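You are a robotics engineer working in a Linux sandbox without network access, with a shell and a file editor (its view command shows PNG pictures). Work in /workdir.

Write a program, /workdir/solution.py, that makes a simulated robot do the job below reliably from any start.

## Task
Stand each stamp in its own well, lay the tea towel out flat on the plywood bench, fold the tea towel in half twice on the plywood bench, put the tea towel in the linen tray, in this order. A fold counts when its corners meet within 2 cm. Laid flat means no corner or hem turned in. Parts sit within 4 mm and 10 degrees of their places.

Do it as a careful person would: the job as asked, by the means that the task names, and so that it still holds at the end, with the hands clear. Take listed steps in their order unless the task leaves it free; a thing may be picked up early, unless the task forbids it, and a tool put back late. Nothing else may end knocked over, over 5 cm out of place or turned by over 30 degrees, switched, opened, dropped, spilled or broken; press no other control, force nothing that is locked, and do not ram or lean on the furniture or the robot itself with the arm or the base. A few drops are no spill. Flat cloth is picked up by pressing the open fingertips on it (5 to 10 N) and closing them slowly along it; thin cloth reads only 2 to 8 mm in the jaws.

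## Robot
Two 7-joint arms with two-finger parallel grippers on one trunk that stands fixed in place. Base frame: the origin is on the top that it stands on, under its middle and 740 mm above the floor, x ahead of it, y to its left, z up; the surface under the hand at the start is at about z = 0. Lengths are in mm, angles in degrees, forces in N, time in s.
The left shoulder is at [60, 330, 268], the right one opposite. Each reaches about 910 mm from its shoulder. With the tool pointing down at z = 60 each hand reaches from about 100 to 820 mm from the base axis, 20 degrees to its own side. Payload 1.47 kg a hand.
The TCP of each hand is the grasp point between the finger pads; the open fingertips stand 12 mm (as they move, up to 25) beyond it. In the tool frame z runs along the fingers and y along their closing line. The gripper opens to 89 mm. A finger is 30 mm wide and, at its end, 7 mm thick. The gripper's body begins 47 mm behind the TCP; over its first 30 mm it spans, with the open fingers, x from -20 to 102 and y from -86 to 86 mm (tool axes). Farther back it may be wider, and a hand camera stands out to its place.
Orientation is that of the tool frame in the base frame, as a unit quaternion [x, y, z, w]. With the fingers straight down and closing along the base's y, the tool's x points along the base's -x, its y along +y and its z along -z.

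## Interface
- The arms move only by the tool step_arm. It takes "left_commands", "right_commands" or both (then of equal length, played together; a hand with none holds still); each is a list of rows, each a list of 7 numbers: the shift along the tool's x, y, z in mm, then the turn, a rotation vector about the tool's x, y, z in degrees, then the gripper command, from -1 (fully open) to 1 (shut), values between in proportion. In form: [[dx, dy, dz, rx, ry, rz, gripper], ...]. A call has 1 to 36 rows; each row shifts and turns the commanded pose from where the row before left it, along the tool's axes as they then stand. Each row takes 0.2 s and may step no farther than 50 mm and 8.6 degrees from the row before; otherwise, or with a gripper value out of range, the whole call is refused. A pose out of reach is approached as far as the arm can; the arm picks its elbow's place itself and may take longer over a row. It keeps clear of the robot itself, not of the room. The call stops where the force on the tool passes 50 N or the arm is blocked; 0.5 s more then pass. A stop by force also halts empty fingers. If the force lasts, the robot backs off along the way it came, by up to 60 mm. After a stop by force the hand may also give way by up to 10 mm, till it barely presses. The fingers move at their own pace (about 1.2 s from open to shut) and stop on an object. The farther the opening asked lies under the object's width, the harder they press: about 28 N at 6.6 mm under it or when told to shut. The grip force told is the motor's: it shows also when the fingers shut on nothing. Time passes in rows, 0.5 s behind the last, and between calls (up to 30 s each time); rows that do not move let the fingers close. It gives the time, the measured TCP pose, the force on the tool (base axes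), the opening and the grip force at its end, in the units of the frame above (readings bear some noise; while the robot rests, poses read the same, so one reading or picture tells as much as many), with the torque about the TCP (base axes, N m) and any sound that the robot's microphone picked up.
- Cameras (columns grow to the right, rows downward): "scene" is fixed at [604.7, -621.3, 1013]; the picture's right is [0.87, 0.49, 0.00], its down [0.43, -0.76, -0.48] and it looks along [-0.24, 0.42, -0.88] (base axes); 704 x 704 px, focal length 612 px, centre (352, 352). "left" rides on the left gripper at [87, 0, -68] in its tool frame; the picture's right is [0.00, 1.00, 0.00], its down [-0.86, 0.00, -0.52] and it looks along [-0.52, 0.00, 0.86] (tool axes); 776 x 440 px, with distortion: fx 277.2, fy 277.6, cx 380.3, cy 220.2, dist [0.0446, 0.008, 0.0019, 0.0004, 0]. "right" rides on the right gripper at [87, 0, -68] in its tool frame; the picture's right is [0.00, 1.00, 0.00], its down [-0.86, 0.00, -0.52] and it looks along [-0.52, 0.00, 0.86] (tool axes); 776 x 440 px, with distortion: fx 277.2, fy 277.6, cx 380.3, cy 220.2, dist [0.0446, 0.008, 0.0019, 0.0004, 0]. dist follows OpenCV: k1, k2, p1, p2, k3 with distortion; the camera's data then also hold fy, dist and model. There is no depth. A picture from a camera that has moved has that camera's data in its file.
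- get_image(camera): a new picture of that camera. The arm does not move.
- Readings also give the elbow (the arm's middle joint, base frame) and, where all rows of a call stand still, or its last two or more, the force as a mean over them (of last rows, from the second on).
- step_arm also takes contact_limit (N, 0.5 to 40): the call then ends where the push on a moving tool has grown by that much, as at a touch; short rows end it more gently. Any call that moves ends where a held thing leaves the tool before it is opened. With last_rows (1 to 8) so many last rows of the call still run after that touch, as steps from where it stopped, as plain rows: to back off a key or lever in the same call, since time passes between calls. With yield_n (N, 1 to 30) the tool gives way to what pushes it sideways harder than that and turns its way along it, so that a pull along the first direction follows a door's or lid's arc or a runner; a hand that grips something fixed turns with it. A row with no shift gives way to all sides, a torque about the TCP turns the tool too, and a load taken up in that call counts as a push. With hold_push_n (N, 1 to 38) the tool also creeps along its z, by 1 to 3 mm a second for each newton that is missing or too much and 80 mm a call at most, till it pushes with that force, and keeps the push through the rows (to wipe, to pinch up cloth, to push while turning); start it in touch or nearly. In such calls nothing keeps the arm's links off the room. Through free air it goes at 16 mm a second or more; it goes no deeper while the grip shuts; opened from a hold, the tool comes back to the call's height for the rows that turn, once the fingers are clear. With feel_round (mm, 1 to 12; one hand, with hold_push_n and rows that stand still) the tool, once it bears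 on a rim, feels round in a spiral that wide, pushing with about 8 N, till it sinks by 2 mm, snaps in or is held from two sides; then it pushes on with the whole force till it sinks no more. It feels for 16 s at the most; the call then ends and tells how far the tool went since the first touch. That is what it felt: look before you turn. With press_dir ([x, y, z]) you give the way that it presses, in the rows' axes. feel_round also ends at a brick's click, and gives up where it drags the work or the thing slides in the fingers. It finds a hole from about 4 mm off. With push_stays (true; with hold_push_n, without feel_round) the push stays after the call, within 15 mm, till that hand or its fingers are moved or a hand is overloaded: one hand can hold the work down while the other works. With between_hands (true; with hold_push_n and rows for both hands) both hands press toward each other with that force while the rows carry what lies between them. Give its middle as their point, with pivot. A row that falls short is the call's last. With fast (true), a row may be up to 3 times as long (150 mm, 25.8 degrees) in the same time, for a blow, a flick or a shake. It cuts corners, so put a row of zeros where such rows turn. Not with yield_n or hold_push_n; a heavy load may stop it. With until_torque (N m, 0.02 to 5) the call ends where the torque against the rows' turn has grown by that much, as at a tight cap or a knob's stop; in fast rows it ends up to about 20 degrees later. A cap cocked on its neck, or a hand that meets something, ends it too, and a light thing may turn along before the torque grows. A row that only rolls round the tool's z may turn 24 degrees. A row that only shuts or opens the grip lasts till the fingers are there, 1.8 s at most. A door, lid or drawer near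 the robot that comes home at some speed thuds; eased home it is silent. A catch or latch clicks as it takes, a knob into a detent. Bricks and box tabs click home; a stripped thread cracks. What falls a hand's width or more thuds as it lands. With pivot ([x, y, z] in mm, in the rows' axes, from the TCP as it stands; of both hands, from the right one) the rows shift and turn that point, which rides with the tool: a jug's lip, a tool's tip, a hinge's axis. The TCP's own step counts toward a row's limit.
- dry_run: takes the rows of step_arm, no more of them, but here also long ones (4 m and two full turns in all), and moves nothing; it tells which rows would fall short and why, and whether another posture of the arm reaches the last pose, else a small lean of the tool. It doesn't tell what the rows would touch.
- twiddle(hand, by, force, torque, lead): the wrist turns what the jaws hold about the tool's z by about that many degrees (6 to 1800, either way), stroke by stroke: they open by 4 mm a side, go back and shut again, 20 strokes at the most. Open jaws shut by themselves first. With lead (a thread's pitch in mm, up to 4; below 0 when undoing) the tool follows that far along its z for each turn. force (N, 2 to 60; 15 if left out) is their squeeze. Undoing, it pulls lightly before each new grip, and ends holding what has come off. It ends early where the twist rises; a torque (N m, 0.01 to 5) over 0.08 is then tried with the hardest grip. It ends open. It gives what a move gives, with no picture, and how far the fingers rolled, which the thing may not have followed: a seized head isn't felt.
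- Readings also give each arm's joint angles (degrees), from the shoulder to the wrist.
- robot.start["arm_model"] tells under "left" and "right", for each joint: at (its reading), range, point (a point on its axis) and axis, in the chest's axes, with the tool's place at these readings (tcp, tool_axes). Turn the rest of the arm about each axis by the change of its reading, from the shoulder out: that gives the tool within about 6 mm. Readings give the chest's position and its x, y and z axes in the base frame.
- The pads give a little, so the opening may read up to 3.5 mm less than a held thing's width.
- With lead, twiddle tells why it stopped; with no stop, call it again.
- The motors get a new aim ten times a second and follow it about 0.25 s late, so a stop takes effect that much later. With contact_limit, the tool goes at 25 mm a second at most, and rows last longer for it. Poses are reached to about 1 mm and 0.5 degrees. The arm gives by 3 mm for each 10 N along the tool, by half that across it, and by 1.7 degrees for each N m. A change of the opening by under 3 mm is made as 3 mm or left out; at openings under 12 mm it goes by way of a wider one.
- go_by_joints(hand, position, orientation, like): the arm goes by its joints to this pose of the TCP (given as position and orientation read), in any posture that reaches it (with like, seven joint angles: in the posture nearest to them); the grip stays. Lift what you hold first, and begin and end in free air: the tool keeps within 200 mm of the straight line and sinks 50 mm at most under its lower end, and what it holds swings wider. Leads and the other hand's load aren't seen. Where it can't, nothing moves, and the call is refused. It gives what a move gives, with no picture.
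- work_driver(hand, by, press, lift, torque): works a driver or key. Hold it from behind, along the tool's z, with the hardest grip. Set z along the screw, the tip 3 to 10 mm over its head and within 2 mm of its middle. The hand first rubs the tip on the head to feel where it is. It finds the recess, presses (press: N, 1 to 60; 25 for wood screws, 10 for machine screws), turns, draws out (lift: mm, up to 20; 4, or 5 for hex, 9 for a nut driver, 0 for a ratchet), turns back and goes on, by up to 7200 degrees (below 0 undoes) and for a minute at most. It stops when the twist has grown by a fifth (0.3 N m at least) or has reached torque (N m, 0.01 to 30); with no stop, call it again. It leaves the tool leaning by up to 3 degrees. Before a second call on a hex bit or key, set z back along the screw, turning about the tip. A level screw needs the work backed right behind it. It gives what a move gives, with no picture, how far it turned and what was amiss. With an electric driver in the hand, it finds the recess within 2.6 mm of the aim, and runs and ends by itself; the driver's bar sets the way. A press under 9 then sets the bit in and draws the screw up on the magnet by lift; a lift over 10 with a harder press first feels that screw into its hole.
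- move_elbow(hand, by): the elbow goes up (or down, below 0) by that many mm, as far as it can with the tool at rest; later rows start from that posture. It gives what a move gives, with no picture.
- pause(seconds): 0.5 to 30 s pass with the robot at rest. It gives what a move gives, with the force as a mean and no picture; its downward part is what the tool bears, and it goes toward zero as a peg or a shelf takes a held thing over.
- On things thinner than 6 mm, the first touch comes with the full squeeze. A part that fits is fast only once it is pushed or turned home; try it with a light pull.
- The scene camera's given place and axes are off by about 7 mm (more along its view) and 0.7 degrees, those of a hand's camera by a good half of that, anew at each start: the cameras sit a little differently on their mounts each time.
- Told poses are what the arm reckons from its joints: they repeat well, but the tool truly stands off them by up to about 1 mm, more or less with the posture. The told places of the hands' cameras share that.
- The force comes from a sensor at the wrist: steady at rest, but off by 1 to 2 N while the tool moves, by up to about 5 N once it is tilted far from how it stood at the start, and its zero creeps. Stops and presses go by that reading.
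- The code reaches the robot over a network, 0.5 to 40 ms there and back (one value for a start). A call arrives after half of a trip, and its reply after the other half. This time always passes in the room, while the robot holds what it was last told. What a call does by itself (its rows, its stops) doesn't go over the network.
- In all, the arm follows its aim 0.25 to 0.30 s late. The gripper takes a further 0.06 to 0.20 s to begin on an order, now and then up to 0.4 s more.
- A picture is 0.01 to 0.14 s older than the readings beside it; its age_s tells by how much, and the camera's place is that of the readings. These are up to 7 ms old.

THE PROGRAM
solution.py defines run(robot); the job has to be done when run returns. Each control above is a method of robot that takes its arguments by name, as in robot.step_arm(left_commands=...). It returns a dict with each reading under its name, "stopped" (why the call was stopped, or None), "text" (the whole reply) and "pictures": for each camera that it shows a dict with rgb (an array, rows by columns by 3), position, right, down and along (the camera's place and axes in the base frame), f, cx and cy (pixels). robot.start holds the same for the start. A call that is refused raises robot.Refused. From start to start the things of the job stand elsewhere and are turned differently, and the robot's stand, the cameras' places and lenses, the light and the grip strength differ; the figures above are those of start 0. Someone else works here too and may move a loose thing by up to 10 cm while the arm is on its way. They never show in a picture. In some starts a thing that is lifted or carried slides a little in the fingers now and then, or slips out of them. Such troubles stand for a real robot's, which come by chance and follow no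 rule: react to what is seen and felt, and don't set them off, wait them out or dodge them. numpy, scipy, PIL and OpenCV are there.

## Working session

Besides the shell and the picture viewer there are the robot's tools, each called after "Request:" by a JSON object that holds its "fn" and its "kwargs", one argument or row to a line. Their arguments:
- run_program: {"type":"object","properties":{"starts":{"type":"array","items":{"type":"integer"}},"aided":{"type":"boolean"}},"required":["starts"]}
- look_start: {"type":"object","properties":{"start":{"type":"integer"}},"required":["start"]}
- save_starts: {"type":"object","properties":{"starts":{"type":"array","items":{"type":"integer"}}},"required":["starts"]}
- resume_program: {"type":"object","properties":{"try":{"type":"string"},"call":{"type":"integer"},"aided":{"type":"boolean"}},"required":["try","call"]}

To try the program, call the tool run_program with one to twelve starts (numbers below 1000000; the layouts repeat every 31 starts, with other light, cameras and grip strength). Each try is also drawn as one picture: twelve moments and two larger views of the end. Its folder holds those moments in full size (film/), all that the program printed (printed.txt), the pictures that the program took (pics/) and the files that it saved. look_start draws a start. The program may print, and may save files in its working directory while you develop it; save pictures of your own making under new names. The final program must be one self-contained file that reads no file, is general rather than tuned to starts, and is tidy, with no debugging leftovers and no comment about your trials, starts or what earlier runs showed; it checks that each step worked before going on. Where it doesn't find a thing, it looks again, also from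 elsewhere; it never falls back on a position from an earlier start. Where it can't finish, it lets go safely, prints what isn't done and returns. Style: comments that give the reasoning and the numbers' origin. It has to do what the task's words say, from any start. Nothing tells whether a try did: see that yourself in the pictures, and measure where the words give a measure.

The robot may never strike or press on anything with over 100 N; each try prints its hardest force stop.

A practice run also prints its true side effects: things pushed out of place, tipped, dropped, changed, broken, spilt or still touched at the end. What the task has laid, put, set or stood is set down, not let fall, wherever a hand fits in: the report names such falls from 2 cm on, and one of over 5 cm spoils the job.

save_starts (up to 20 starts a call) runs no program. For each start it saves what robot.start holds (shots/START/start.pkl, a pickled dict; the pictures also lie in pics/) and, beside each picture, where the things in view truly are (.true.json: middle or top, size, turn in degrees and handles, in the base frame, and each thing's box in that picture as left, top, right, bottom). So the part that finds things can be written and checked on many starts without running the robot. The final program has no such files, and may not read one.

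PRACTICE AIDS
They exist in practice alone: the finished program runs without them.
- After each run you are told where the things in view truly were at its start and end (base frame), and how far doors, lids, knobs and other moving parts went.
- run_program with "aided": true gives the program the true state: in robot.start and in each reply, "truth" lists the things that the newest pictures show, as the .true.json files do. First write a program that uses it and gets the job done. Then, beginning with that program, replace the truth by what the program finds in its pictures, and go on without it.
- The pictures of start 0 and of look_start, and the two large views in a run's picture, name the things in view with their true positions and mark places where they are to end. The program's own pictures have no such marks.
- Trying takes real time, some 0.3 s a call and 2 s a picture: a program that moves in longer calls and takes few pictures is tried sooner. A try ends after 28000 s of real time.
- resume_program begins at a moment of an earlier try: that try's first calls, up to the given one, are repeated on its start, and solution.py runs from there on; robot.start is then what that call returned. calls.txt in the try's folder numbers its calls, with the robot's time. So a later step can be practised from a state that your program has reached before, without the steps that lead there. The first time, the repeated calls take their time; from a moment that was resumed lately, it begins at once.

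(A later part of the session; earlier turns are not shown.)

View /workdir/v/a.jpg

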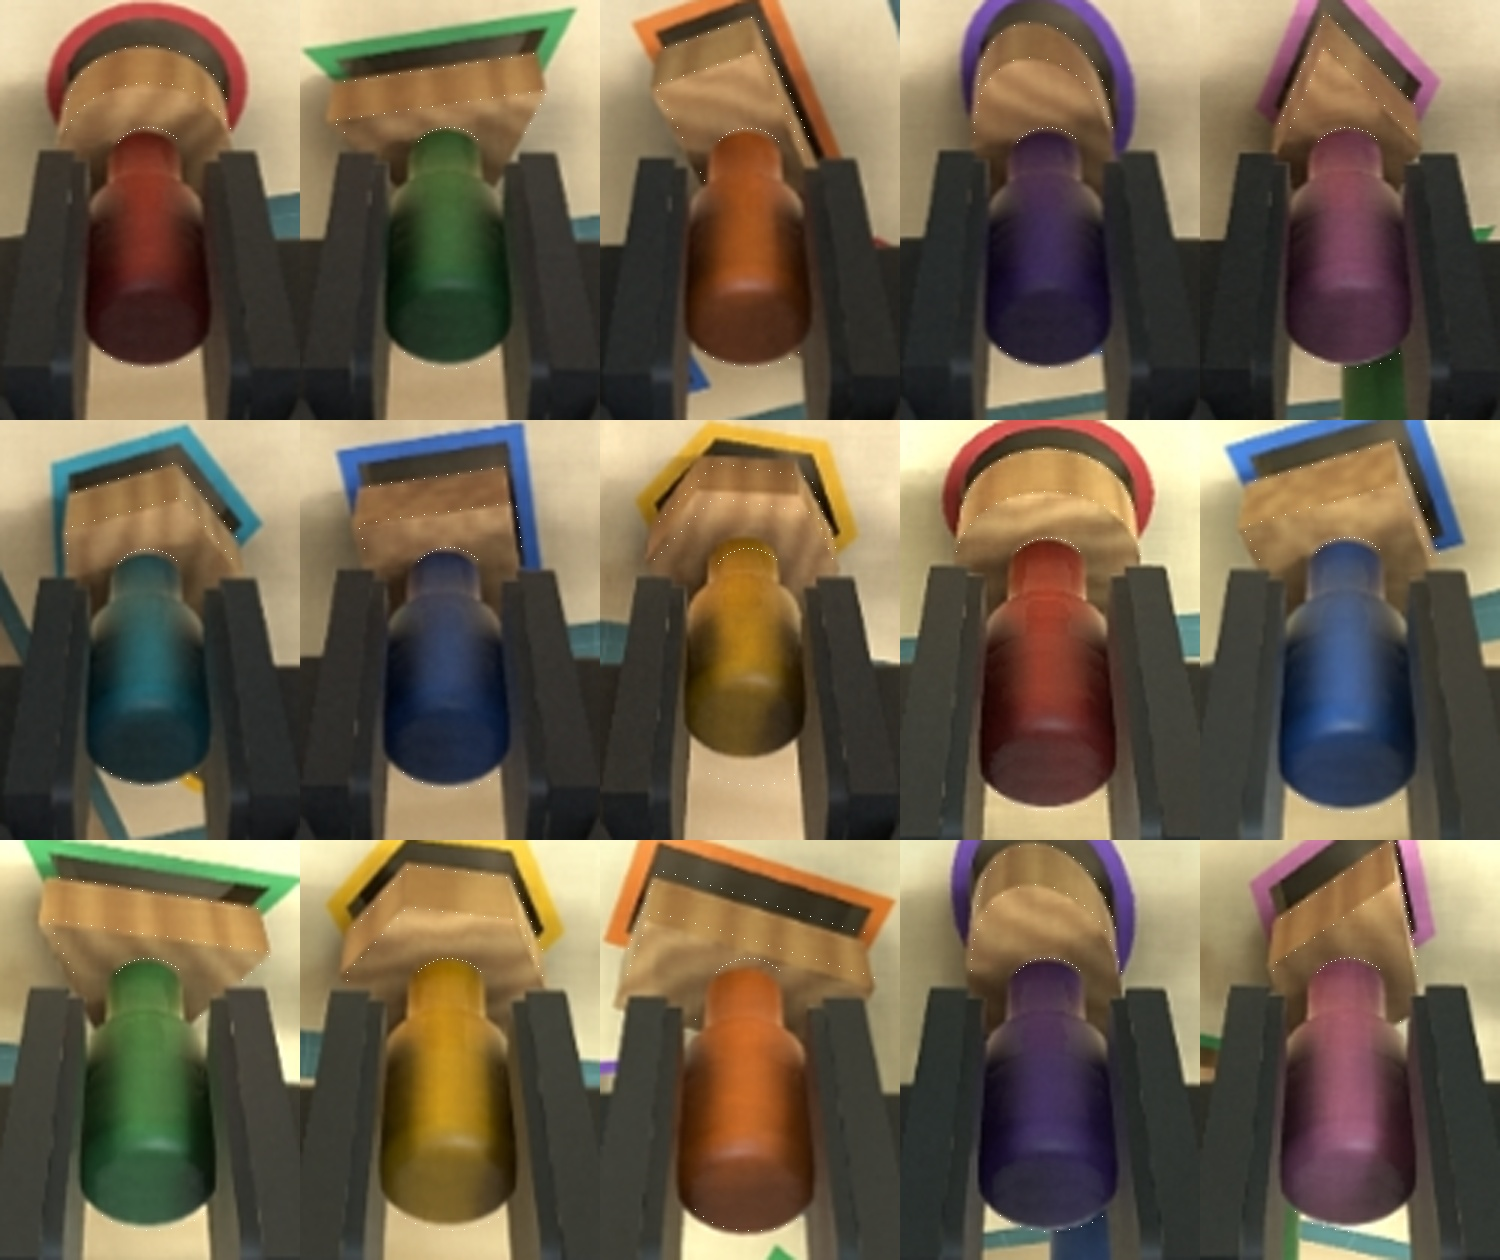

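```bash
cd /workdir && wc -l src/*.py && cat src/00_head.py src/05_debug.py src/10_geom.py src/20_view.py
```

```text
    3 src/00_head.py
   29 src/05_debug.py
  101 src/10_geom.py
  166 src/20_view.py
  140 src/30_holder.py
  230 src/40_stamp.py
  141 src/50_arms.py
  389 src/60_stamps.py
   13 src/90_main.py
 1212 total
import cv2
import numpy as np
from scipy.spatial.transform import Rotation
import pickle, time  #DBG
np.set_printoptions(precision=1, suppress=True, linewidth=200)  #DBG
LOG, NOTES, TRUTH = [], [], {}  #DBG
def note(*a): NOTES.append(" ".join(map(str, a)))  #DBG
def say(*a): note(*a); print(*a)  #DBG
def remember(**k): LOG[-1].update(k)  #DBG
def picture(arms, c): arms.robot.get_image(camera=c)  #DBG
def trace(arms, hands): note("     t", arms.now["time"], "#%d" % arms.robot.calls, *["%s%s w%s F%s" % (h[0], arms.pose(h), arms.width(h), arms.force(h)) for h in hands], arms.now["stopped"] or "")  #DBG
def compare(s):  #DBG
    t = TRUTH.get(NAMES[s.k] + " stamp")  #DBG
    if t: note("  truth", NAMES[s.k], s.point([-5.25 * (s.k == 2), 0, 26]) - t["centre"], t["tilt"], round(s.tilt), round(nearest(bearing(s.axes[:, 0]) - t["yaw"] - [0, 0, 30, 30, 90, 90, 90, -18][s.k], 0, SYMMETRY[s.k]), 1))  #DBG
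class Spy:  #DBG
    def __init__(self, r): self.r, self.start, self.Refused, self.calls, self.last = r, r.start, r.Refused, 0, r.start  #DBG
    def __getattr__(self, name):  #DBG
        def call(**k):  #DBG
            self.calls += 1  #DBG
            out = getattr(self.r, name)(**k)  #DBG
            if name == "get_image":  #DBG
                T = {t["name"]: t for t in out.get("truth") or []}  #DBG
                TRUTH.update(T)  #DBG
                pic = dict(out["pictures"][k["camera"]])  #DBG
                pic["rgb"] = cv2.imencode(".png", np.ascontiguousarray(pic["rgb"]), [cv2.IMWRITE_PNG_COMPRESSION, 1])[1]  #DBG
                LOG.append(dict(cam=k["camera"], pic=pic, truth=T, call=self.calls, now={a: b for a, b in self.last.items() if a not in ("pictures", "truth", "arm_model")}))  #DBG
                note("     pic", len(LOG) - 1, k["camera"])  #DBG
            elif name != "dry_run": self.last = out  #DBG
            return out  #DBG
        return call  #DBG
    def save(self):  #DBG
        pickle.dump(LOG, open("log.pkl", "wb")); open("notes.txt", "w").write("\n".join(NOTES) + "\n")  #DBG


# ---------------------------------------------------------------- geometry

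def unit(v):
    v = np.asarray(v, float)
    return v / np.maximum(np.linalg.norm(v, axis=-1, keepdims=True), 1e-9)


def heading(deg):
    return np.array([np.cos(np.radians(deg)), np.sin(np.radians(deg))])


def bearing(v):
    return float(np.degrees(np.arctan2(v[1], v[0])))


def nearest(angle, to, period=360.0):
    """The angle, shifted by whole periods, that lies nearest to another."""
    return to + (angle - to + period / 2) % period - period / 2


def turned(points, deg):
    c, s = heading(deg)
    return np.asarray(points, float) @ np.array([[c, s], [-s, c]])


def at_height(points, z):
    points = np.asarray(points, float)
    return np.concatenate([points, np.broadcast_to(z, points.shape[:-1])[..., None]], -1)


def spin(vector):
    """Rotation matrix of a rotation vector in degrees."""
    return cv2.Rodrigues(np.radians(np.asarray(vector, float)))[0]


def ring(count, rx, ry, first=0.0):
    a = np.radians(first + np.arange(count) * 360.0 / count)
    return np.stack([rx * np.cos(a), ry * np.sin(a)], -1)


def rectangle(length, width):
    return np.array([[1, 1], [-1, 1], [-1, -1], [1, -1]]) * [length / 2, width / 2]


def grown(polygon, by):
    """A convex, counter-clockwise polygon with every side moved outward."""
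    side = unit(np.roll(polygon, -1, 0) - polygon)
    after = np.stack([side[:, 1], -side[:, 0]], -1)
    before = np.roll(after, 1, 0)
    return polygon + by * (after + before) / (1 + (after * before).sum(1, keepdims=True))


def along_edges(starts, ends, step):
    """Points about a step apart on straight edges: points, directions, edge numbers."""
    counts = np.maximum(1, np.round(np.linalg.norm(ends - starts, axis=1) / step)).astype(int)
    edge = np.repeat(np.arange(len(counts)), counts)
    share = (np.arange(len(edge)) - (np.cumsum(counts) - counts)[edge] + 0.5) / counts[edge]
    span = (ends - starts)[edge]
    return starts[edge] + share[:, None] * span, unit(span), edge


def outline(polygon, step):
    return along_edges(polygon, np.roll(polygon, -1, 0), step)[:2]


def box_distance(points, box):
    """Distance from points to a box (middle, yaw, size) seen from above; below 0 inside it."""
    middle, yaw, size = box
    over = np.abs(turned(np.asarray(points)[..., :2] - middle, -yaw)) - np.asarray(size) / 2
    return np.linalg.norm(np.maximum(over, 0), axis=-1) + np.minimum(over.max(-1), 0)


def within(points, polygon, margin=0.0):
    """Which points lie in a convex, counter-clockwise polygon that has grown by `margin`."""
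    side = unit(np.roll(polygon, -1, 0) - polygon)
    offset = points[..., None, :] - polygon
    return (offset[..., 0] * side[:, 1] - offset[..., 1] * side[:, 0]).max(-1) < margin


def hull_of(points):
    """Numbers of the points that form their convex hull, counter-clockwise."""
    return cv2.convexHull(np.float32(points), returnPoints=False).ravel()


def crossing(origins, directions):
    """The point nearest to several rays."""
    flat = [np.eye(3) - np.outer(d, d) for d in directions]
    return np.linalg.lstsq(np.concatenate(flat), np.concatenate([f @ o for f, o in zip(flat, origins)]),
                           rcond=None)[0]


def solve(residuals, start, rounds=3):
    """Gauss-Newton on a few parameters that are all of the order of mm and degrees."""
    x = np.array(start, float)
    for _ in range(rounds):
        r = residuals(x)
        jacobian = np.stack([(residuals(x + 0.01 * e) - r) / 0.01 for e in np.eye(len(x))], 1)
        x -= np.linalg.solve(jacobian.T @ jacobian + 1e-4 * np.eye(len(x)), jacobian.T @ r)
    return x


# ---------------------------------------------------------------- pictures

# The handles, the wells' rims and the towel's print share eight colours, in this order.
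RED, BLUE, GREEN, YELLOW, ORANGE, PURPLE, PINK, TEAL = range(8)
PAINTS = [(225, 85, 75), (75, 115, 195), (90, 165, 85), (240, 200, 60),
          (245, 165, 85), (165, 115, 205), (245, 165, 200), (95, 195, 195)]
# Where each lies in hue (degrees) and saturation, from deep shade to glare. Wood borders on
# orange and yellow, and the board on teal, so these three begin at a higher saturation.
GAMUTS = [[(-2, .33), (12, .40), (15, 1), (-12, 1), (-12, .58), (-1, .54)],
          [(201, .25), (238, .2), (238, 1), (201, 1)],
          [(78, .28), (140, .22), (147, .4), (147, 1), (78, 1)],
          [(33, .72), (45, .52), (56, .38), (68, .36), (68, 1), (32, 1)],
          [(16, .5), (25, .56), (32, .68), (32, 1), (16, 1)],
          [(246, .15), (292, .14), (316, .38), (300, 1), (246, 1)],
          [(294, .07), (338, .08), (358, .36), (358, .54), (334, .6), (302, .2)],
          [(152, .36), (197, .37), (197, 1), (152, 1)]]


def gamut_table(corners):
    """A gamut with soft borders, to be looked up by saturation (per cent) and hue."""
    table = np.zeros((101, 3 * 360), np.float32)
    cv2.fillPoly(table, [np.int32(np.multiply(corners, [1, 100]) + [360, 0])], 1.0)
    return cv2.GaussianBlur(table, (0, 0), 1.8).reshape(101, 3, 360).sum(1)


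GAMUT_TABLES = [gamut_table(corners) for corners in GAMUTS]


def sample(image, pixels):
    """Bilinear look-up at an array of (column, row); zero outside the picture."""
    flat = np.asarray(pixels, np.float32).reshape(-1, 2)
    count = len(flat)
    rows = np.zeros((count // 1024 + 1, 1024, 2), np.float32)  # remap takes no long rows
    rows.reshape(-1, 2)[:count] = flat
    values = cv2.remap(image, rows, None, cv2.INTER_LINEAR)
    values = values.reshape(-1, *image.shape[2:])[:count]
    return values.reshape(*np.shape(pixels)[:-1], *image.shape[2:])


def ramp(value, low, high):
    return np.clip((value - low) / (high - low), 0, 1)


class View:
    """A picture and its camera. `mount` corrects the told place of the camera:
    a shift (mm) and a turn (degrees), both in the camera's own axes."""

    def __init__(self, picture, mount=np.zeros(6)):
        self.rgb = cv2.GaussianBlur(np.asarray(picture["rgb"], np.float32), (0, 0), 0.8)
        u, _, vt = np.linalg.svd(np.array([picture[k] for k in ("right", "down", "along")], float))
        self.told = np.array(picture["position"], float), u @ vt
        self.focal = np.array([picture["f"], picture.get("fy", picture["f"])], float)
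        self.centre = np.array([picture["cx"], picture["cy"]], float)
        self.dist = np.array(picture.get("dist", np.zeros(5)), float)
        self.hsv = cv2.cvtColor(self.rgb / 255, cv2.COLOR_RGB2HSV)
        self.maps = {}
        self.covers = []  # outlines (pixels) of things that are known to stand in the way
        self.remount(mount)

    def remount(self, mount):
        position, axes = self.told
        self.position = position + mount[:3] @ axes
        self.axes = spin(mount[3:]).T @ axes

    def project(self, points):
        q = (np.asarray(points, float) - self.position) @ self.axes.T
        x, y = (q[..., i] / np.maximum(q[..., 2], 1.0) for i in (0, 1))
        k1, k2, p1, p2, k3 = self.dist
        r = np.minimum(x * x + y * y, 9.0)
        radial = 1 + r * (k1 + r * (k2 + r * k3))
        return np.stack([x * radial + 2 * p1 * x * y + p2 * (r + 2 * x * x),
                         y * radial + 2 * p2 * x * y + p1 * (r + 2 * y * y)], -1) * self.focal + self.centre

    def rays(self, pixels):
        """Directions in the base frame in which these pixels look."""
        lens = np.array([[self.focal[0], 0, self.centre[0]], [0, self.focal[1], self.centre[1]], [0, 0, 1]])
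        flat = cv2.undistortPoints(np.reshape(pixels, (-1, 1, 2)).astype(float), lens, self.dist)
        return unit(at_height(flat.reshape(np.shape(pixels)), 1.0) @ self.axes)

    def scale(self, point):
        """Pixels per mm at a point."""
        return self.focal[0] / max((point - self.position) @ self.axes[2], 20.0)

    def sees(self, points, margin=3):
        pixels = self.project(points)
        return ((pixels >= margin) & (pixels < np.array(self.rgb.shape[1::-1]) - margin)).all(-1)

    def cover(self, points):
        pixels = self.project(points)
        self.covers.append(pixels[hull_of(pixels)])

    def shows(self, points, margin=3):
        """Which points are in the picture with nothing known in front of them."""
        shown, pixels = self.sees(points, margin), self.project(points)
        for polygon in self.covers:
            shown = shown & ~within(pixels, polygon, margin)
        return shown

    def colour(self, k):
        """How surely each pixel has colour k, from 0 to 1."""
        if k not in self.maps:
            hue, saturation, value = cv2.split(self.hsv)
            inside = GAMUT_TABLES[k][np.int32(saturation * 100 + 0.5), np.int32(hue + 0.5) % 360]
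            self.maps[k] = np.float32(inside * ramp(value, 0.18, 0.28))  # black has no hue to trust
        return self.maps[k]

    def across(self, points, directions):
        """Pixels of points on edges, and the edges' normals in the picture."""
        pixels = self.project(points)
        along = unit(self.project(points + 0.5 * directions) - pixels)
        return pixels, np.stack([along[..., 1], -along[..., 0]], -1)

    def contrast(self, pixels, normals):
        """Change of colour over two pixels across an edge, relative to the brightness there."""
        a, b = sample(self.rgb, pixels + normals), sample(self.rgb, pixels - normals)
        return np.linalg.norm(a - b, axis=-1) / (np.linalg.norm(a + b, axis=-1) / 2 + 60)

    def snap(self, points, directions, reach, width=0.0):
        """The picture's edges within `reach` pixels of a model's: pixels, normals, weights.
        With a `width` (mm, on level ground) it finds the middle of painted lines instead."""
        pixels, normals = self.across(points, directions)
        steps = np.linspace(-reach, reach, 2 * int(2 * reach) + 1)
        line = pixels[:, None] + steps[:, None] * normals[:, None]
        strength = self.contrast(line, normals[:, None])
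        if width:
            border = self.project(points + width / 2 * np.cross(directions, [0, 0, 1])) - pixels
            border = ((border * normals).sum(-1, keepdims=True) * normals)[:, None]
            strength = np.sqrt(self.contrast(line + border, normals[:, None])
                               * self.contrast(line - border, normals[:, None]))
        peak = np.zeros_like(strength, bool)
        peak[:, 1:-1] = (strength[:, 1:-1] >= strength[:, :-2]) & (strength[:, 1:-1] > strength[:, 2:])
        best = (np.sqrt(strength) * peak * np.exp(-(steps / reach) ** 2)).argmax(1)
        each, inner = np.arange(len(best)), np.clip(best, 1, len(steps) - 2)
        before, top, after = (strength[each, inner + i] for i in (-1, 0, 1))
        fine = np.clip(0.5 * (after - before) / np.maximum(2 * top - before - after, 1e-6), -1, 1)
        offset = steps[inner] + fine * (steps[1] - steps[0])
        weight = peak[each, best] * ramp(top, 0.02, 0.12) * self.shows(points)
        weight = weight / (1 + (2 * offset / reach) ** 2)
        return pixels + offset[:, None] * normals, normals, np.sqrt(weight)

    def misfit(self, points, found):
        pixels, normals, weights = found
        return ((self.project(points) - pixels) * normals).sum(-1) * weights


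class Grid:
    """A map of the bench from above, with cells of `step` mm; rows run along x."""

    def __init__(self, low, high, step):
        self.low, self.step = np.array(low, float), step
        self.xy = np.stack(np.meshgrid(np.arange(low[0], high[0], step),
                                       np.arange(low[1], high[1], step), indexing="ij"), -1)

    def pixels(self, view, z):
        return view.project(at_height(self.xy, z)).astype(np.float32)

    def draw(self, view, image, z):
        return sample(image, self.pixels(view, z))

    def read(self, image, points):
        return sample(image, ((np.asarray(points)[..., :2] - self.low) / self.step)[..., ::-1])

    def peak(self, image):
        return self.xy[np.unravel_index(image.argmax(), image.shape)]
```

```bash
cd /workdir && cat src/30_holder.py src/40_stamp.py
```

```text
# ---------------------------------------------------------------- the holder

NAMES = ["round", "square", "triangle", "hexagon", "oblong", "oval", "diamond", "pentagon"]
# Outline of each stamp's foot round its handle, turned as in its well, and the turn after
# which it looks the same. Holder's axes: x across its two rows of wells, y along them.
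FEET = [ring(24, 15, 15), rectangle(26, 26), np.array([[-21.0, 0], [10.5, -18], [10.5, 18]]),
        ring(6, 17, 17, 30), rectangle(38, 18), ring(28, 20, 12), ring(4, 22, 13), ring(5, 17, 17, 180)]
SYMMETRY = [15, 90, 120, 60, 180, 180, 180, 72]
WELLS = np.array([[x, y] for x in (-28.0, 28.0) for y in (-81.0, -27.0, 27.0, 81.0)])
WELLS[GREEN, 0] += 4.5
WELL_PLAY, RIM_WIDTH = 0.8, 3.0         # a well's gap on each side of the foot; its painted rim
BOARD_TOP, WELL_FLOOR, HOLDER_TOP = 9.0, 17.0, 27.0
HOLDER_SIZE, BOARD_SIZE = (116.0, 224.0), (320.0, 250.0)
HOLDER_PAINT, WOOD_PAINT, BOARD_PAINT = (250, 238, 200), (180, 150, 105), (105, 150, 145)
BOARD_AHEAD = 70.0                      # from the holder's middle to that of the board under it


class Holder:
    def __init__(self, place):
        self.place = np.array(place, float)
        self.middle, self.yaw = self.place[:2], self.place[2]
        self.box = self.middle, self.yaw, HOLDER_SIZE

    def point(self, local):
        return self.middle + turned(local, self.yaw)

    def well(self, k):
        return self.point(WELLS[k])

    def rims(self, offsets):
        """Points on lines that far outside the wells: own axes, directions, wells' numbers."""
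        lines = [(*outline(grown(FEET[k], WELL_PLAY + by) + WELLS[k], 3.0), k)
                 for k in range(8) for by in offsets]
        return (np.concatenate([p for p, _, _ in lines]), np.concatenate([d for _, d, _ in lines]),
                np.concatenate([np.full(len(p), k) for p, _, k in lines]))

    def top(self, local):
        return at_height(self.point(local), HOLDER_TOP)


def detail(image):
    """Brightness and colour of a map without their slow changes, which light and shade make."""
    lab = cv2.cvtColor(image / 255, cv2.COLOR_RGB2Lab) * np.float32([0.7, 1, 1])
    return cv2.GaussianBlur(lab, (0, 0), 0.8) - cv2.GaussianBlur(lab, (0, 0), 3.5)


def holder_drawing(step):
    """The holder's top as it looks from above, in cells of `step` mm round its middle."""
    fine = 4
    half = int(125 / step) * fine + fine // 2
    image = np.full((2 * half, 2 * half, 3), BOARD_PAINT, np.float32)
    shapes = [(rectangle(*HOLDER_SIZE), HOLDER_PAINT)]
    for k in range(8):
        shapes += [(grown(FEET[k], WELL_PLAY + RIM_WIDTH) + WELLS[k], PAINTS[k]),
                   (grown(FEET[k], WELL_PLAY) + WELLS[k], WOOD_PAINT)]
    for polygon, paint in shapes:
        cells = (polygon[:, ::-1] / step * fine + half - 0.5) * 16
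        cv2.fillConvexPoly(image, np.round(cells).astype(np.int32), paint, cv2.LINE_8, 4)
    return cv2.resize(image, None, fx=1 / fine, fy=1 / fine, interpolation=cv2.INTER_AREA)


def spot_holder(view, around, span, yaws):
    """The holder within `span` mm of a place, by likeness to its drawing; None if it isn't there."""
    grid = Grid(np.subtract(around, span + 126), np.add(around, span + 127), 2.0)
    seen = detail(grid.draw(view, view.rgb, HOLDER_TOP))
    drawing = detail(holder_drawing(grid.step))
    half = len(drawing) // 2
    cells = (np.stack(np.mgrid[-half:half + 1, -half:half + 1], -1)) * grid.step
    drawing *= (box_distance(cells, ([0, 0], 0, HOLDER_SIZE)) < -2)[..., None]

    def likeness(yaw):
        turn = cv2.getRotationMatrix2D((half, half), yaw, 1.0)
        pattern = cv2.warpAffine(drawing, turn, drawing.shape[:2])
        inside = np.float32(np.abs(pattern).sum(-1) > 0)
        energy = cv2.matchTemplate((seen ** 2).sum(-1), inside, cv2.TM_CCORR) + 4 * inside.sum()
        score = cv2.matchTemplate(seen, pattern, cv2.TM_CCORR) / np.sqrt(energy * (pattern ** 2).sum())
        row, column = np.unravel_index(score.argmax(), score.shape)
        return (score.max(), *grid.xy[row + half, column + half], yaw)

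    best = max(likeness(yaw) for yaw in yaws)
    best = max(likeness(best[3] + turn) for turn in (-2.0, -1.0, 0.0, 1.0, 2.0))
    holder = Holder(best[1:])
    holder.score = best[0]
    return holder


def rim_lines(holder, view, reach):
    """The rims' middle lines as found in the picture, within `reach` mm of where they are expected."""
    local, directions, _ = holder.rims([RIM_WIDTH / 2])
    return local, view.snap(holder.top(local), at_height(turned(directions, holder.yaw), 0.0),
                            max(1.5, reach * view.scale(holder.top([0, 0]))), RIM_WIDTH)


def refine_holder(holder, view, reaches=(2.5, 2.5, 1.5, 1.5)):
    """The holder pulled onto the picture's rims and onto its own outline. Its score is the share
    of the rims in sight that were found."""
    border, along = outline(rectangle(*HOLDER_SIZE), 6.0)
    start = holder.place
    for reach in reaches:
        local, rims = rim_lines(holder, view, reach)
        edges = view.snap(holder.top(border), at_height(turned(along, holder.yaw), 0.0),
                          max(1.5, reach * view.scale(holder.top([0, 0]))))
        holder = Holder(solve(lambda x: np.concatenate([
            view.misfit(Holder(x).top(local), rims), view.misfit(Holder(x).top(border), edges),
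            (x - start) / [5, 5, 2]]), holder.place, 1))
    holder.score = (rims[2] ** 2).sum() / (view.shows(holder.top(local)).sum() + 10)
    return holder


def calibrate(views, rough):
    """The camera's mount and the holder's place that fit views from all sides at once.
    An error of the mount turns with the hand while the holder stays, which tells them apart.
    None if a view doesn't show the holder near `rough`."""
    def spotted(view, depth):
        view.remount(np.array([0, 0, depth, 0, 0, 0]))
        return spot_holder(view, rough.middle, 24, [rough.yaw])

    # The mount is most uncertain along the view, which changes the holder's size in the picture.
    depth = max(range(-20, 21, 4), key=lambda d: spotted(views[0], d).score)
    holders = [spotted(view, depth) for view in views]
    if min(holder.score for holder in holders) < 0.4:
        return None
    x = np.array([*rough.place, 0, 0, depth, 0, 0, 0])
    spread = np.array([4, 4, 10, 0.5, 0.5, 0.5])  # what the mount may be off by

    def residuals(x):
        parts = [x[3:] / spread]
        for view, (local, found) in zip(views, lines):
            view.remount(x[3:])
            parts.append(view.misfit(Holder(x[:3]).top(local), found))
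        return np.concatenate(parts)

    for _ in range(5):
        lines = [rim_lines(refine_holder(holder, view), view, 2.0) for holder, view in zip(holders, views)]
        x = solve(residuals, x, 2)
        holders = [Holder(x[:3])] * len(views)
    calibrate.rms = float(np.sqrt(np.mean(residuals(x) ** 2)))
    return x[3:], holders[0]


# ---------------------------------------------------------------- the stamps

# Heights above a stamp's underside: top of the rubber, top of the wooden foot, middle of the
# handle as a camera sees it, top of the handle.
RUBBER, FOOT_TOP, HANDLE_MIDDLE, STAMP_TOP = 2.0, 14.0, 37.0, 52.0
BARREL_RADIUS = 9.0


def lathe(profile):
    return np.concatenate([at_height(ring(32, r, r), z) for r, z in profile])


BARREL = lathe([(BARREL_RADIUS, 30), (BARREL_RADIUS, 49.7), (8.3, 51.3), (6.7, STAMP_TOP)])
NECK = lathe([(6, FOOT_TOP), (6, 30)])


class Stamp:
    """Stamp number k, by the middle of its underside and its own axes (columns; z up the handle)."""

    def __init__(self, k, base, axes):
        self.k, self.base, self.axes = k, np.array(base, float), np.array(axes, float)
        self.axis = self.axes[:, 2]
        self.tilt = float(np.degrees(np.arccos(np.clip(self.axis[2], -1, 1))))
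        self.handle = self.point([0, 0, HANDLE_MIDDLE])
        self.foot = np.concatenate([at_height(FEET[k], z) for z in (RUBBER, FOOT_TOP)])

    def point(self, local):
        return self.base + np.asarray(local, float) @ self.axes.T

    def moved(self, change):
        """Shifted by the first three numbers, turned round the handle's middle by the last three."""
        axes = spin(change[3:]) @ self.axes
        return Stamp(self.k, self.handle + change[:3] - axes[:, 2] * HANDLE_MIDDLE, axes)

    def rolled(self, deg):
        return self.moved(np.r_[0, 0, 0, self.axis * deg])

    def hull(self, view, local):
        pixels = view.project(self.point(local))
        order = hull_of(pixels)
        return local[order], pixels[order]

    def cover(self, view):
        for part in (self.foot, NECK, BARREL):
            view.cover(self.point(part))

    def eye(self, view):
        return (view.position - self.base) @ self.axes

    def barrel_edges(self, view):
        """Points and directions (own axes) on the barrel's outline, but for where the neck joins."""
        corners = self.hull(view, BARREL)[0]
        points, directions, _ = along_edges(corners, np.roll(corners, -1, 0), 1.5)
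        keep = points[:, 2] > BARREL[0, 2] + 0.5
        if self.eye(view)[2] < FOOT_TOP:
            keep &= ~within(view.project(self.point(points)), self.hull(view, self.foot)[1], 1)
        return points[keep], directions[keep]

    def foot_edges(self, view):
        """Points and directions (own axes) on those edges of the foot that the camera sees."""
        eye, corners = self.eye(view), FEET[self.k]
        ahead = np.roll(corners, -1, 0)
        side, sight = ahead - corners, eye[:2] - corners
        facing = sight[:, 0] * side[:, 1] - sight[:, 1] * side[:, 0] > 0
        upper, lower = facing | (eye[2] > FOOT_TOP), facing | (eye[2] < RUBBER)
        before = np.roll(facing, 1)
        upright = facing | before if len(corners) <= 6 else facing ^ before
        starts = [(corners[upper], FOOT_TOP), (corners[lower], RUBBER), (corners[upright], RUBBER)]
        ends = [(ahead[upper], FOOT_TOP), (ahead[lower], RUBBER), (corners[upright], FOOT_TOP)]
        points, directions, _ = along_edges(*[np.concatenate([at_height(*part) for part in parts])
                                              for parts in (starts, ends)], 2.0)
        if eye[2] > FOOT_TOP:
            pixels = view.project(self.point(points))
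            keep = ~(within(pixels, self.hull(view, BARREL)[1], 2) | within(pixels, self.hull(view, NECK)[1], 2))
            points, directions = points[keep], directions[keep]
        return points, directions

    def lowest(self):
        return min(self.point(self.foot)[:, 2].min() - RUBBER * max(self.axis[2], 0),
                   self.point(BARREL)[:, 2].min())

    def evidence(self, views, barrel, shifts=np.zeros((1, 3))):
        """How clearly the views show the barrel's outline, or else the foot's edges, from 0 to 1:
        one number for each shift of the stamp."""
        total, count = 0.0, 10.0
        for view in views:
            points, directions = self.barrel_edges(view) if barrel else self.foot_edges(view)
            pixels, normals = view.across(self.point(points), directions @ self.axes.T)
            middle = self.point(points.mean(0)) if len(points) else self.base
            pixels = pixels + (view.project(middle + shifts) - view.project(middle))[:, None]
            gap = max(2.5, 1.5 * view.scale(middle))
            on, inner, outer = (view.contrast(pixels + off * normals, normals) for off in (0, -gap, gap))
            strength = np.tanh(8 * np.maximum(on - (inner + outer) / 2, 0))
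            if barrel:
                inner, outer = (sample(view.colour(self.k), pixels + off * normals) for off in (-gap, gap))
                strength = (strength + inner - outer) / 2
            shown = view.shows(self.point(points))
            total, count = total + strength[:, shown].sum(1), count + shown.sum()
        return total / count

    def score(self, views):
        return float(self.evidence(views, True)[0] + self.evidence(views, False)[0])


def colour_patch(view, k, point, radius):
    """A round cut-out of a colour's map, `radius` mm round a point, and its first pixel."""
    half = int(radius * view.scale(point))
    rows, columns = np.mgrid[-half:half + 1, -half:half + 1]
    pixels = np.stack([columns, rows], -1) + np.round(view.project(point))
    patch = sample(view.colour(k), pixels) * (rows ** 2 + columns ** 2 <= half ** 2)
    thin = np.ones((int(4 * view.scale(point)) | 1,) * 2)  # wipes out the 3 mm rims of the wells
    return pixels[0, 0], cv2.morphologyEx(np.float32(patch), cv2.MORPH_OPEN, thin)


def colour_middle(views, k, point):
    """The middle in space of the patches of a colour that the views show round a point."""
    for _ in range(3):
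        rays = []
        for view in views:
            corner, patch = colour_patch(view, k, point, 22)
            moments = cv2.moments(patch)
            if moments["m00"] < 30 * view.scale(point) ** 2:
                return None
            rays.append(view.rays(corner + np.array([moments["m10"], moments["m01"]]) / moments["m00"]))
        point = crossing([view.position for view in views], rays)
    return point


def level_shifts(reach, step):
    steps = np.arange(-reach, reach + step / 2, step)
    return at_height(np.stack(np.meshgrid(steps, steps), -1).reshape(-1, 2), 0.0)


def fit_stamp(stamp, views, reaches, spread, ground=None, foot=True):
    """Pull the model onto the pictures' edges, searching each of `reaches` (mm) far in turn.
    `spread` tells by how much (mm, degrees) its six freedoms may be off; it rests on `ground`."""
    change = np.zeros(6)
    for reach in reaches:
        now, edges = stamp.moved(change), []
        for view in views:
            parts = [now.barrel_edges(view)] + ([now.foot_edges(view)] if foot else [])
            points, directions = (np.concatenate(both) for both in zip(*parts))
            edges.append((points, view.snap(now.point(points), directions @ now.axes.T,
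                                            max(1.5, reach * view.scale(now.handle)))))

        def residuals(x):
            model = stamp.moved(x)
            hovering = [] if ground is None else [[2 * (model.lowest() - ground)]]
            return np.concatenate([x / spread, *hovering] + [
                view.misfit(model.point(points), found) for view, (points, found) in zip(views, edges)])

        change = solve(residuals, change, 1)
    return stamp.moved(change)


ANY_POSE = np.array([5, 5, 5, 20, 20, 20])
STANDING = np.array([5, 5, 5, 0.001, 0.001, 20])


def best_roll(stamp, views, ground):
    """The turn about its own axis at which the foot's edges show best."""
    tries = []
    for deg in range(0, SYMMETRY[stamp.k], 5):
        turn = stamp.rolled(deg)
        if stamp.tilt > 60:  # a foot that lies on another side lifts its end by another amount
            slope = (ground - turn.point(turn.foot)[:, 2].min()) / (STAMP_TOP - RUBBER - 3)
            turn = turn.moved(np.r_[0, 0, slope * 12, np.degrees(slope) * np.cross([0, 0, 1], turn.axis)])
        shifts = level_shifts(1.5, 0.75)
        scores = turn.evidence(views, False, shifts) - 0.01 * np.linalg.norm(shifts, axis=1)
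        tries.append((scores.max(), turn.moved(np.r_[shifts[scores.argmax()], 0, 0, 0])))
    return max(tries, key=lambda pair: pair[0])[1]


def resting_guesses(k, middle, grounds):
    """Ways in which a stamp can rest with its handle near a point: it stands, leans on an edge,
    or lies with the handle's end on the ground. Each comes with the height of that ground."""
    for ground in grounds:
        for tilt, step, height in ((0, 360, 37), (15, 45, 40), (27, 30, 40), (97, 12, 10.5)):
            if abs(middle[2] - ground - height - 3) < 16:
                for way in range(0, 360, step):
                    axes = spin([*heading(way) * tilt, 0])
                    anchor = middle[:2] - 4 * axes[:2, 2]  # colour shows best on the handle's top
                    yield Stamp(k, [*anchor, ground + height] - axes[:, 2] * HANDLE_MIDDLE, axes), ground


def measure_stamp(views, k, near, grounds):
    """The pose of the stamp whose handle is near a point, and how well it fits; or None."""
    views = [view for view in views if view.sees(near, 22 * view.scale(near))]
    middle = colour_middle(views, k, near) if len(views) > 1 else None
    if middle is None:
        return None
    shifts, tries = level_shifts(5, 1.0), []
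    for stamp, ground in resting_guesses(k, middle, grounds):
        scores = stamp.evidence(views, True, shifts)
        tries.append((scores.max(), stamp.moved(np.r_[shifts[scores.argmax()], 0, 0, 0]), ground))
    tries.sort(key=lambda one: -one[0])
    upright = [one for one in tries if one[1].tilt < 1][:2]
    tilted = [one for one in tries if one[1].tilt > 1]
    opposite = [one for one in tilted if one[1].axis @ tilted[0][1].axis < 0][:1]
    results = []
    for _, stamp, ground in upright + tilted[:3] + opposite:
        spread = STANDING if stamp.tilt < 1 else ANY_POSE
        stamp = fit_stamp(stamp, views, (1.5, 1.5), spread * [1, 1, 0.1, 0.3, 0.3, 0.3], foot=False)
        for reaches in ((2.5, 2, 2, 1.5), (1.5, 1.2, 1.2)):
            stamp = fit_stamp(best_roll(stamp, views, ground), views, reaches, spread, ground)
        stamp.ground = ground
        # A model that is free to tilt always fits a little better, so standing gets a start.
        stamp.fit = stamp.score(views) + 0.06 * (spread is STANDING)
        results.append(stamp)
    measure_stamp.all = results
    return max(results, key=lambda s: s.fit, default=None)


def fit_held(stamp, view, tool):
    """The pose of a stamp between the fingers, from the near edges of its foot and the top of its
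    handle. The jaws fix it across; along them it can slide, and swing about their closing line."""
    slides = np.array([down * -stamp.axis + ahead * np.cross(tool[:, 1], -stamp.axis)
                       for down in np.arange(-3, 15, 0.75) for ahead in np.arange(-6, 6.1, 0.75)])
    tries = []
    for swing in (0, -4, 4, -8, 8, -13, 13):
        swung = stamp.moved(np.r_[0, 0, 0, swing * tool[:, 1]])
        scores = (swung.evidence([view], False, slides) + 0.6 * swung.evidence([view], True, slides)
                  - 0.004 * np.linalg.norm(slides, axis=1) - 0.006 * abs(swing))
        tries.append((scores.max(), swung.moved(np.r_[slides[scores.argmax()], 0, 0, 0])))
    stamp = max(tries, key=lambda pair: pair[0])[1]
    stamp = fit_stamp(stamp, [view], (1.5, 1.2, 1.0, 1.0), np.array([0.5, 0.5, 0.5, 0.3, 0.3, 1.0]))
    stamp.fit = stamp.evidence([view], False)[0]
    return stamp
```

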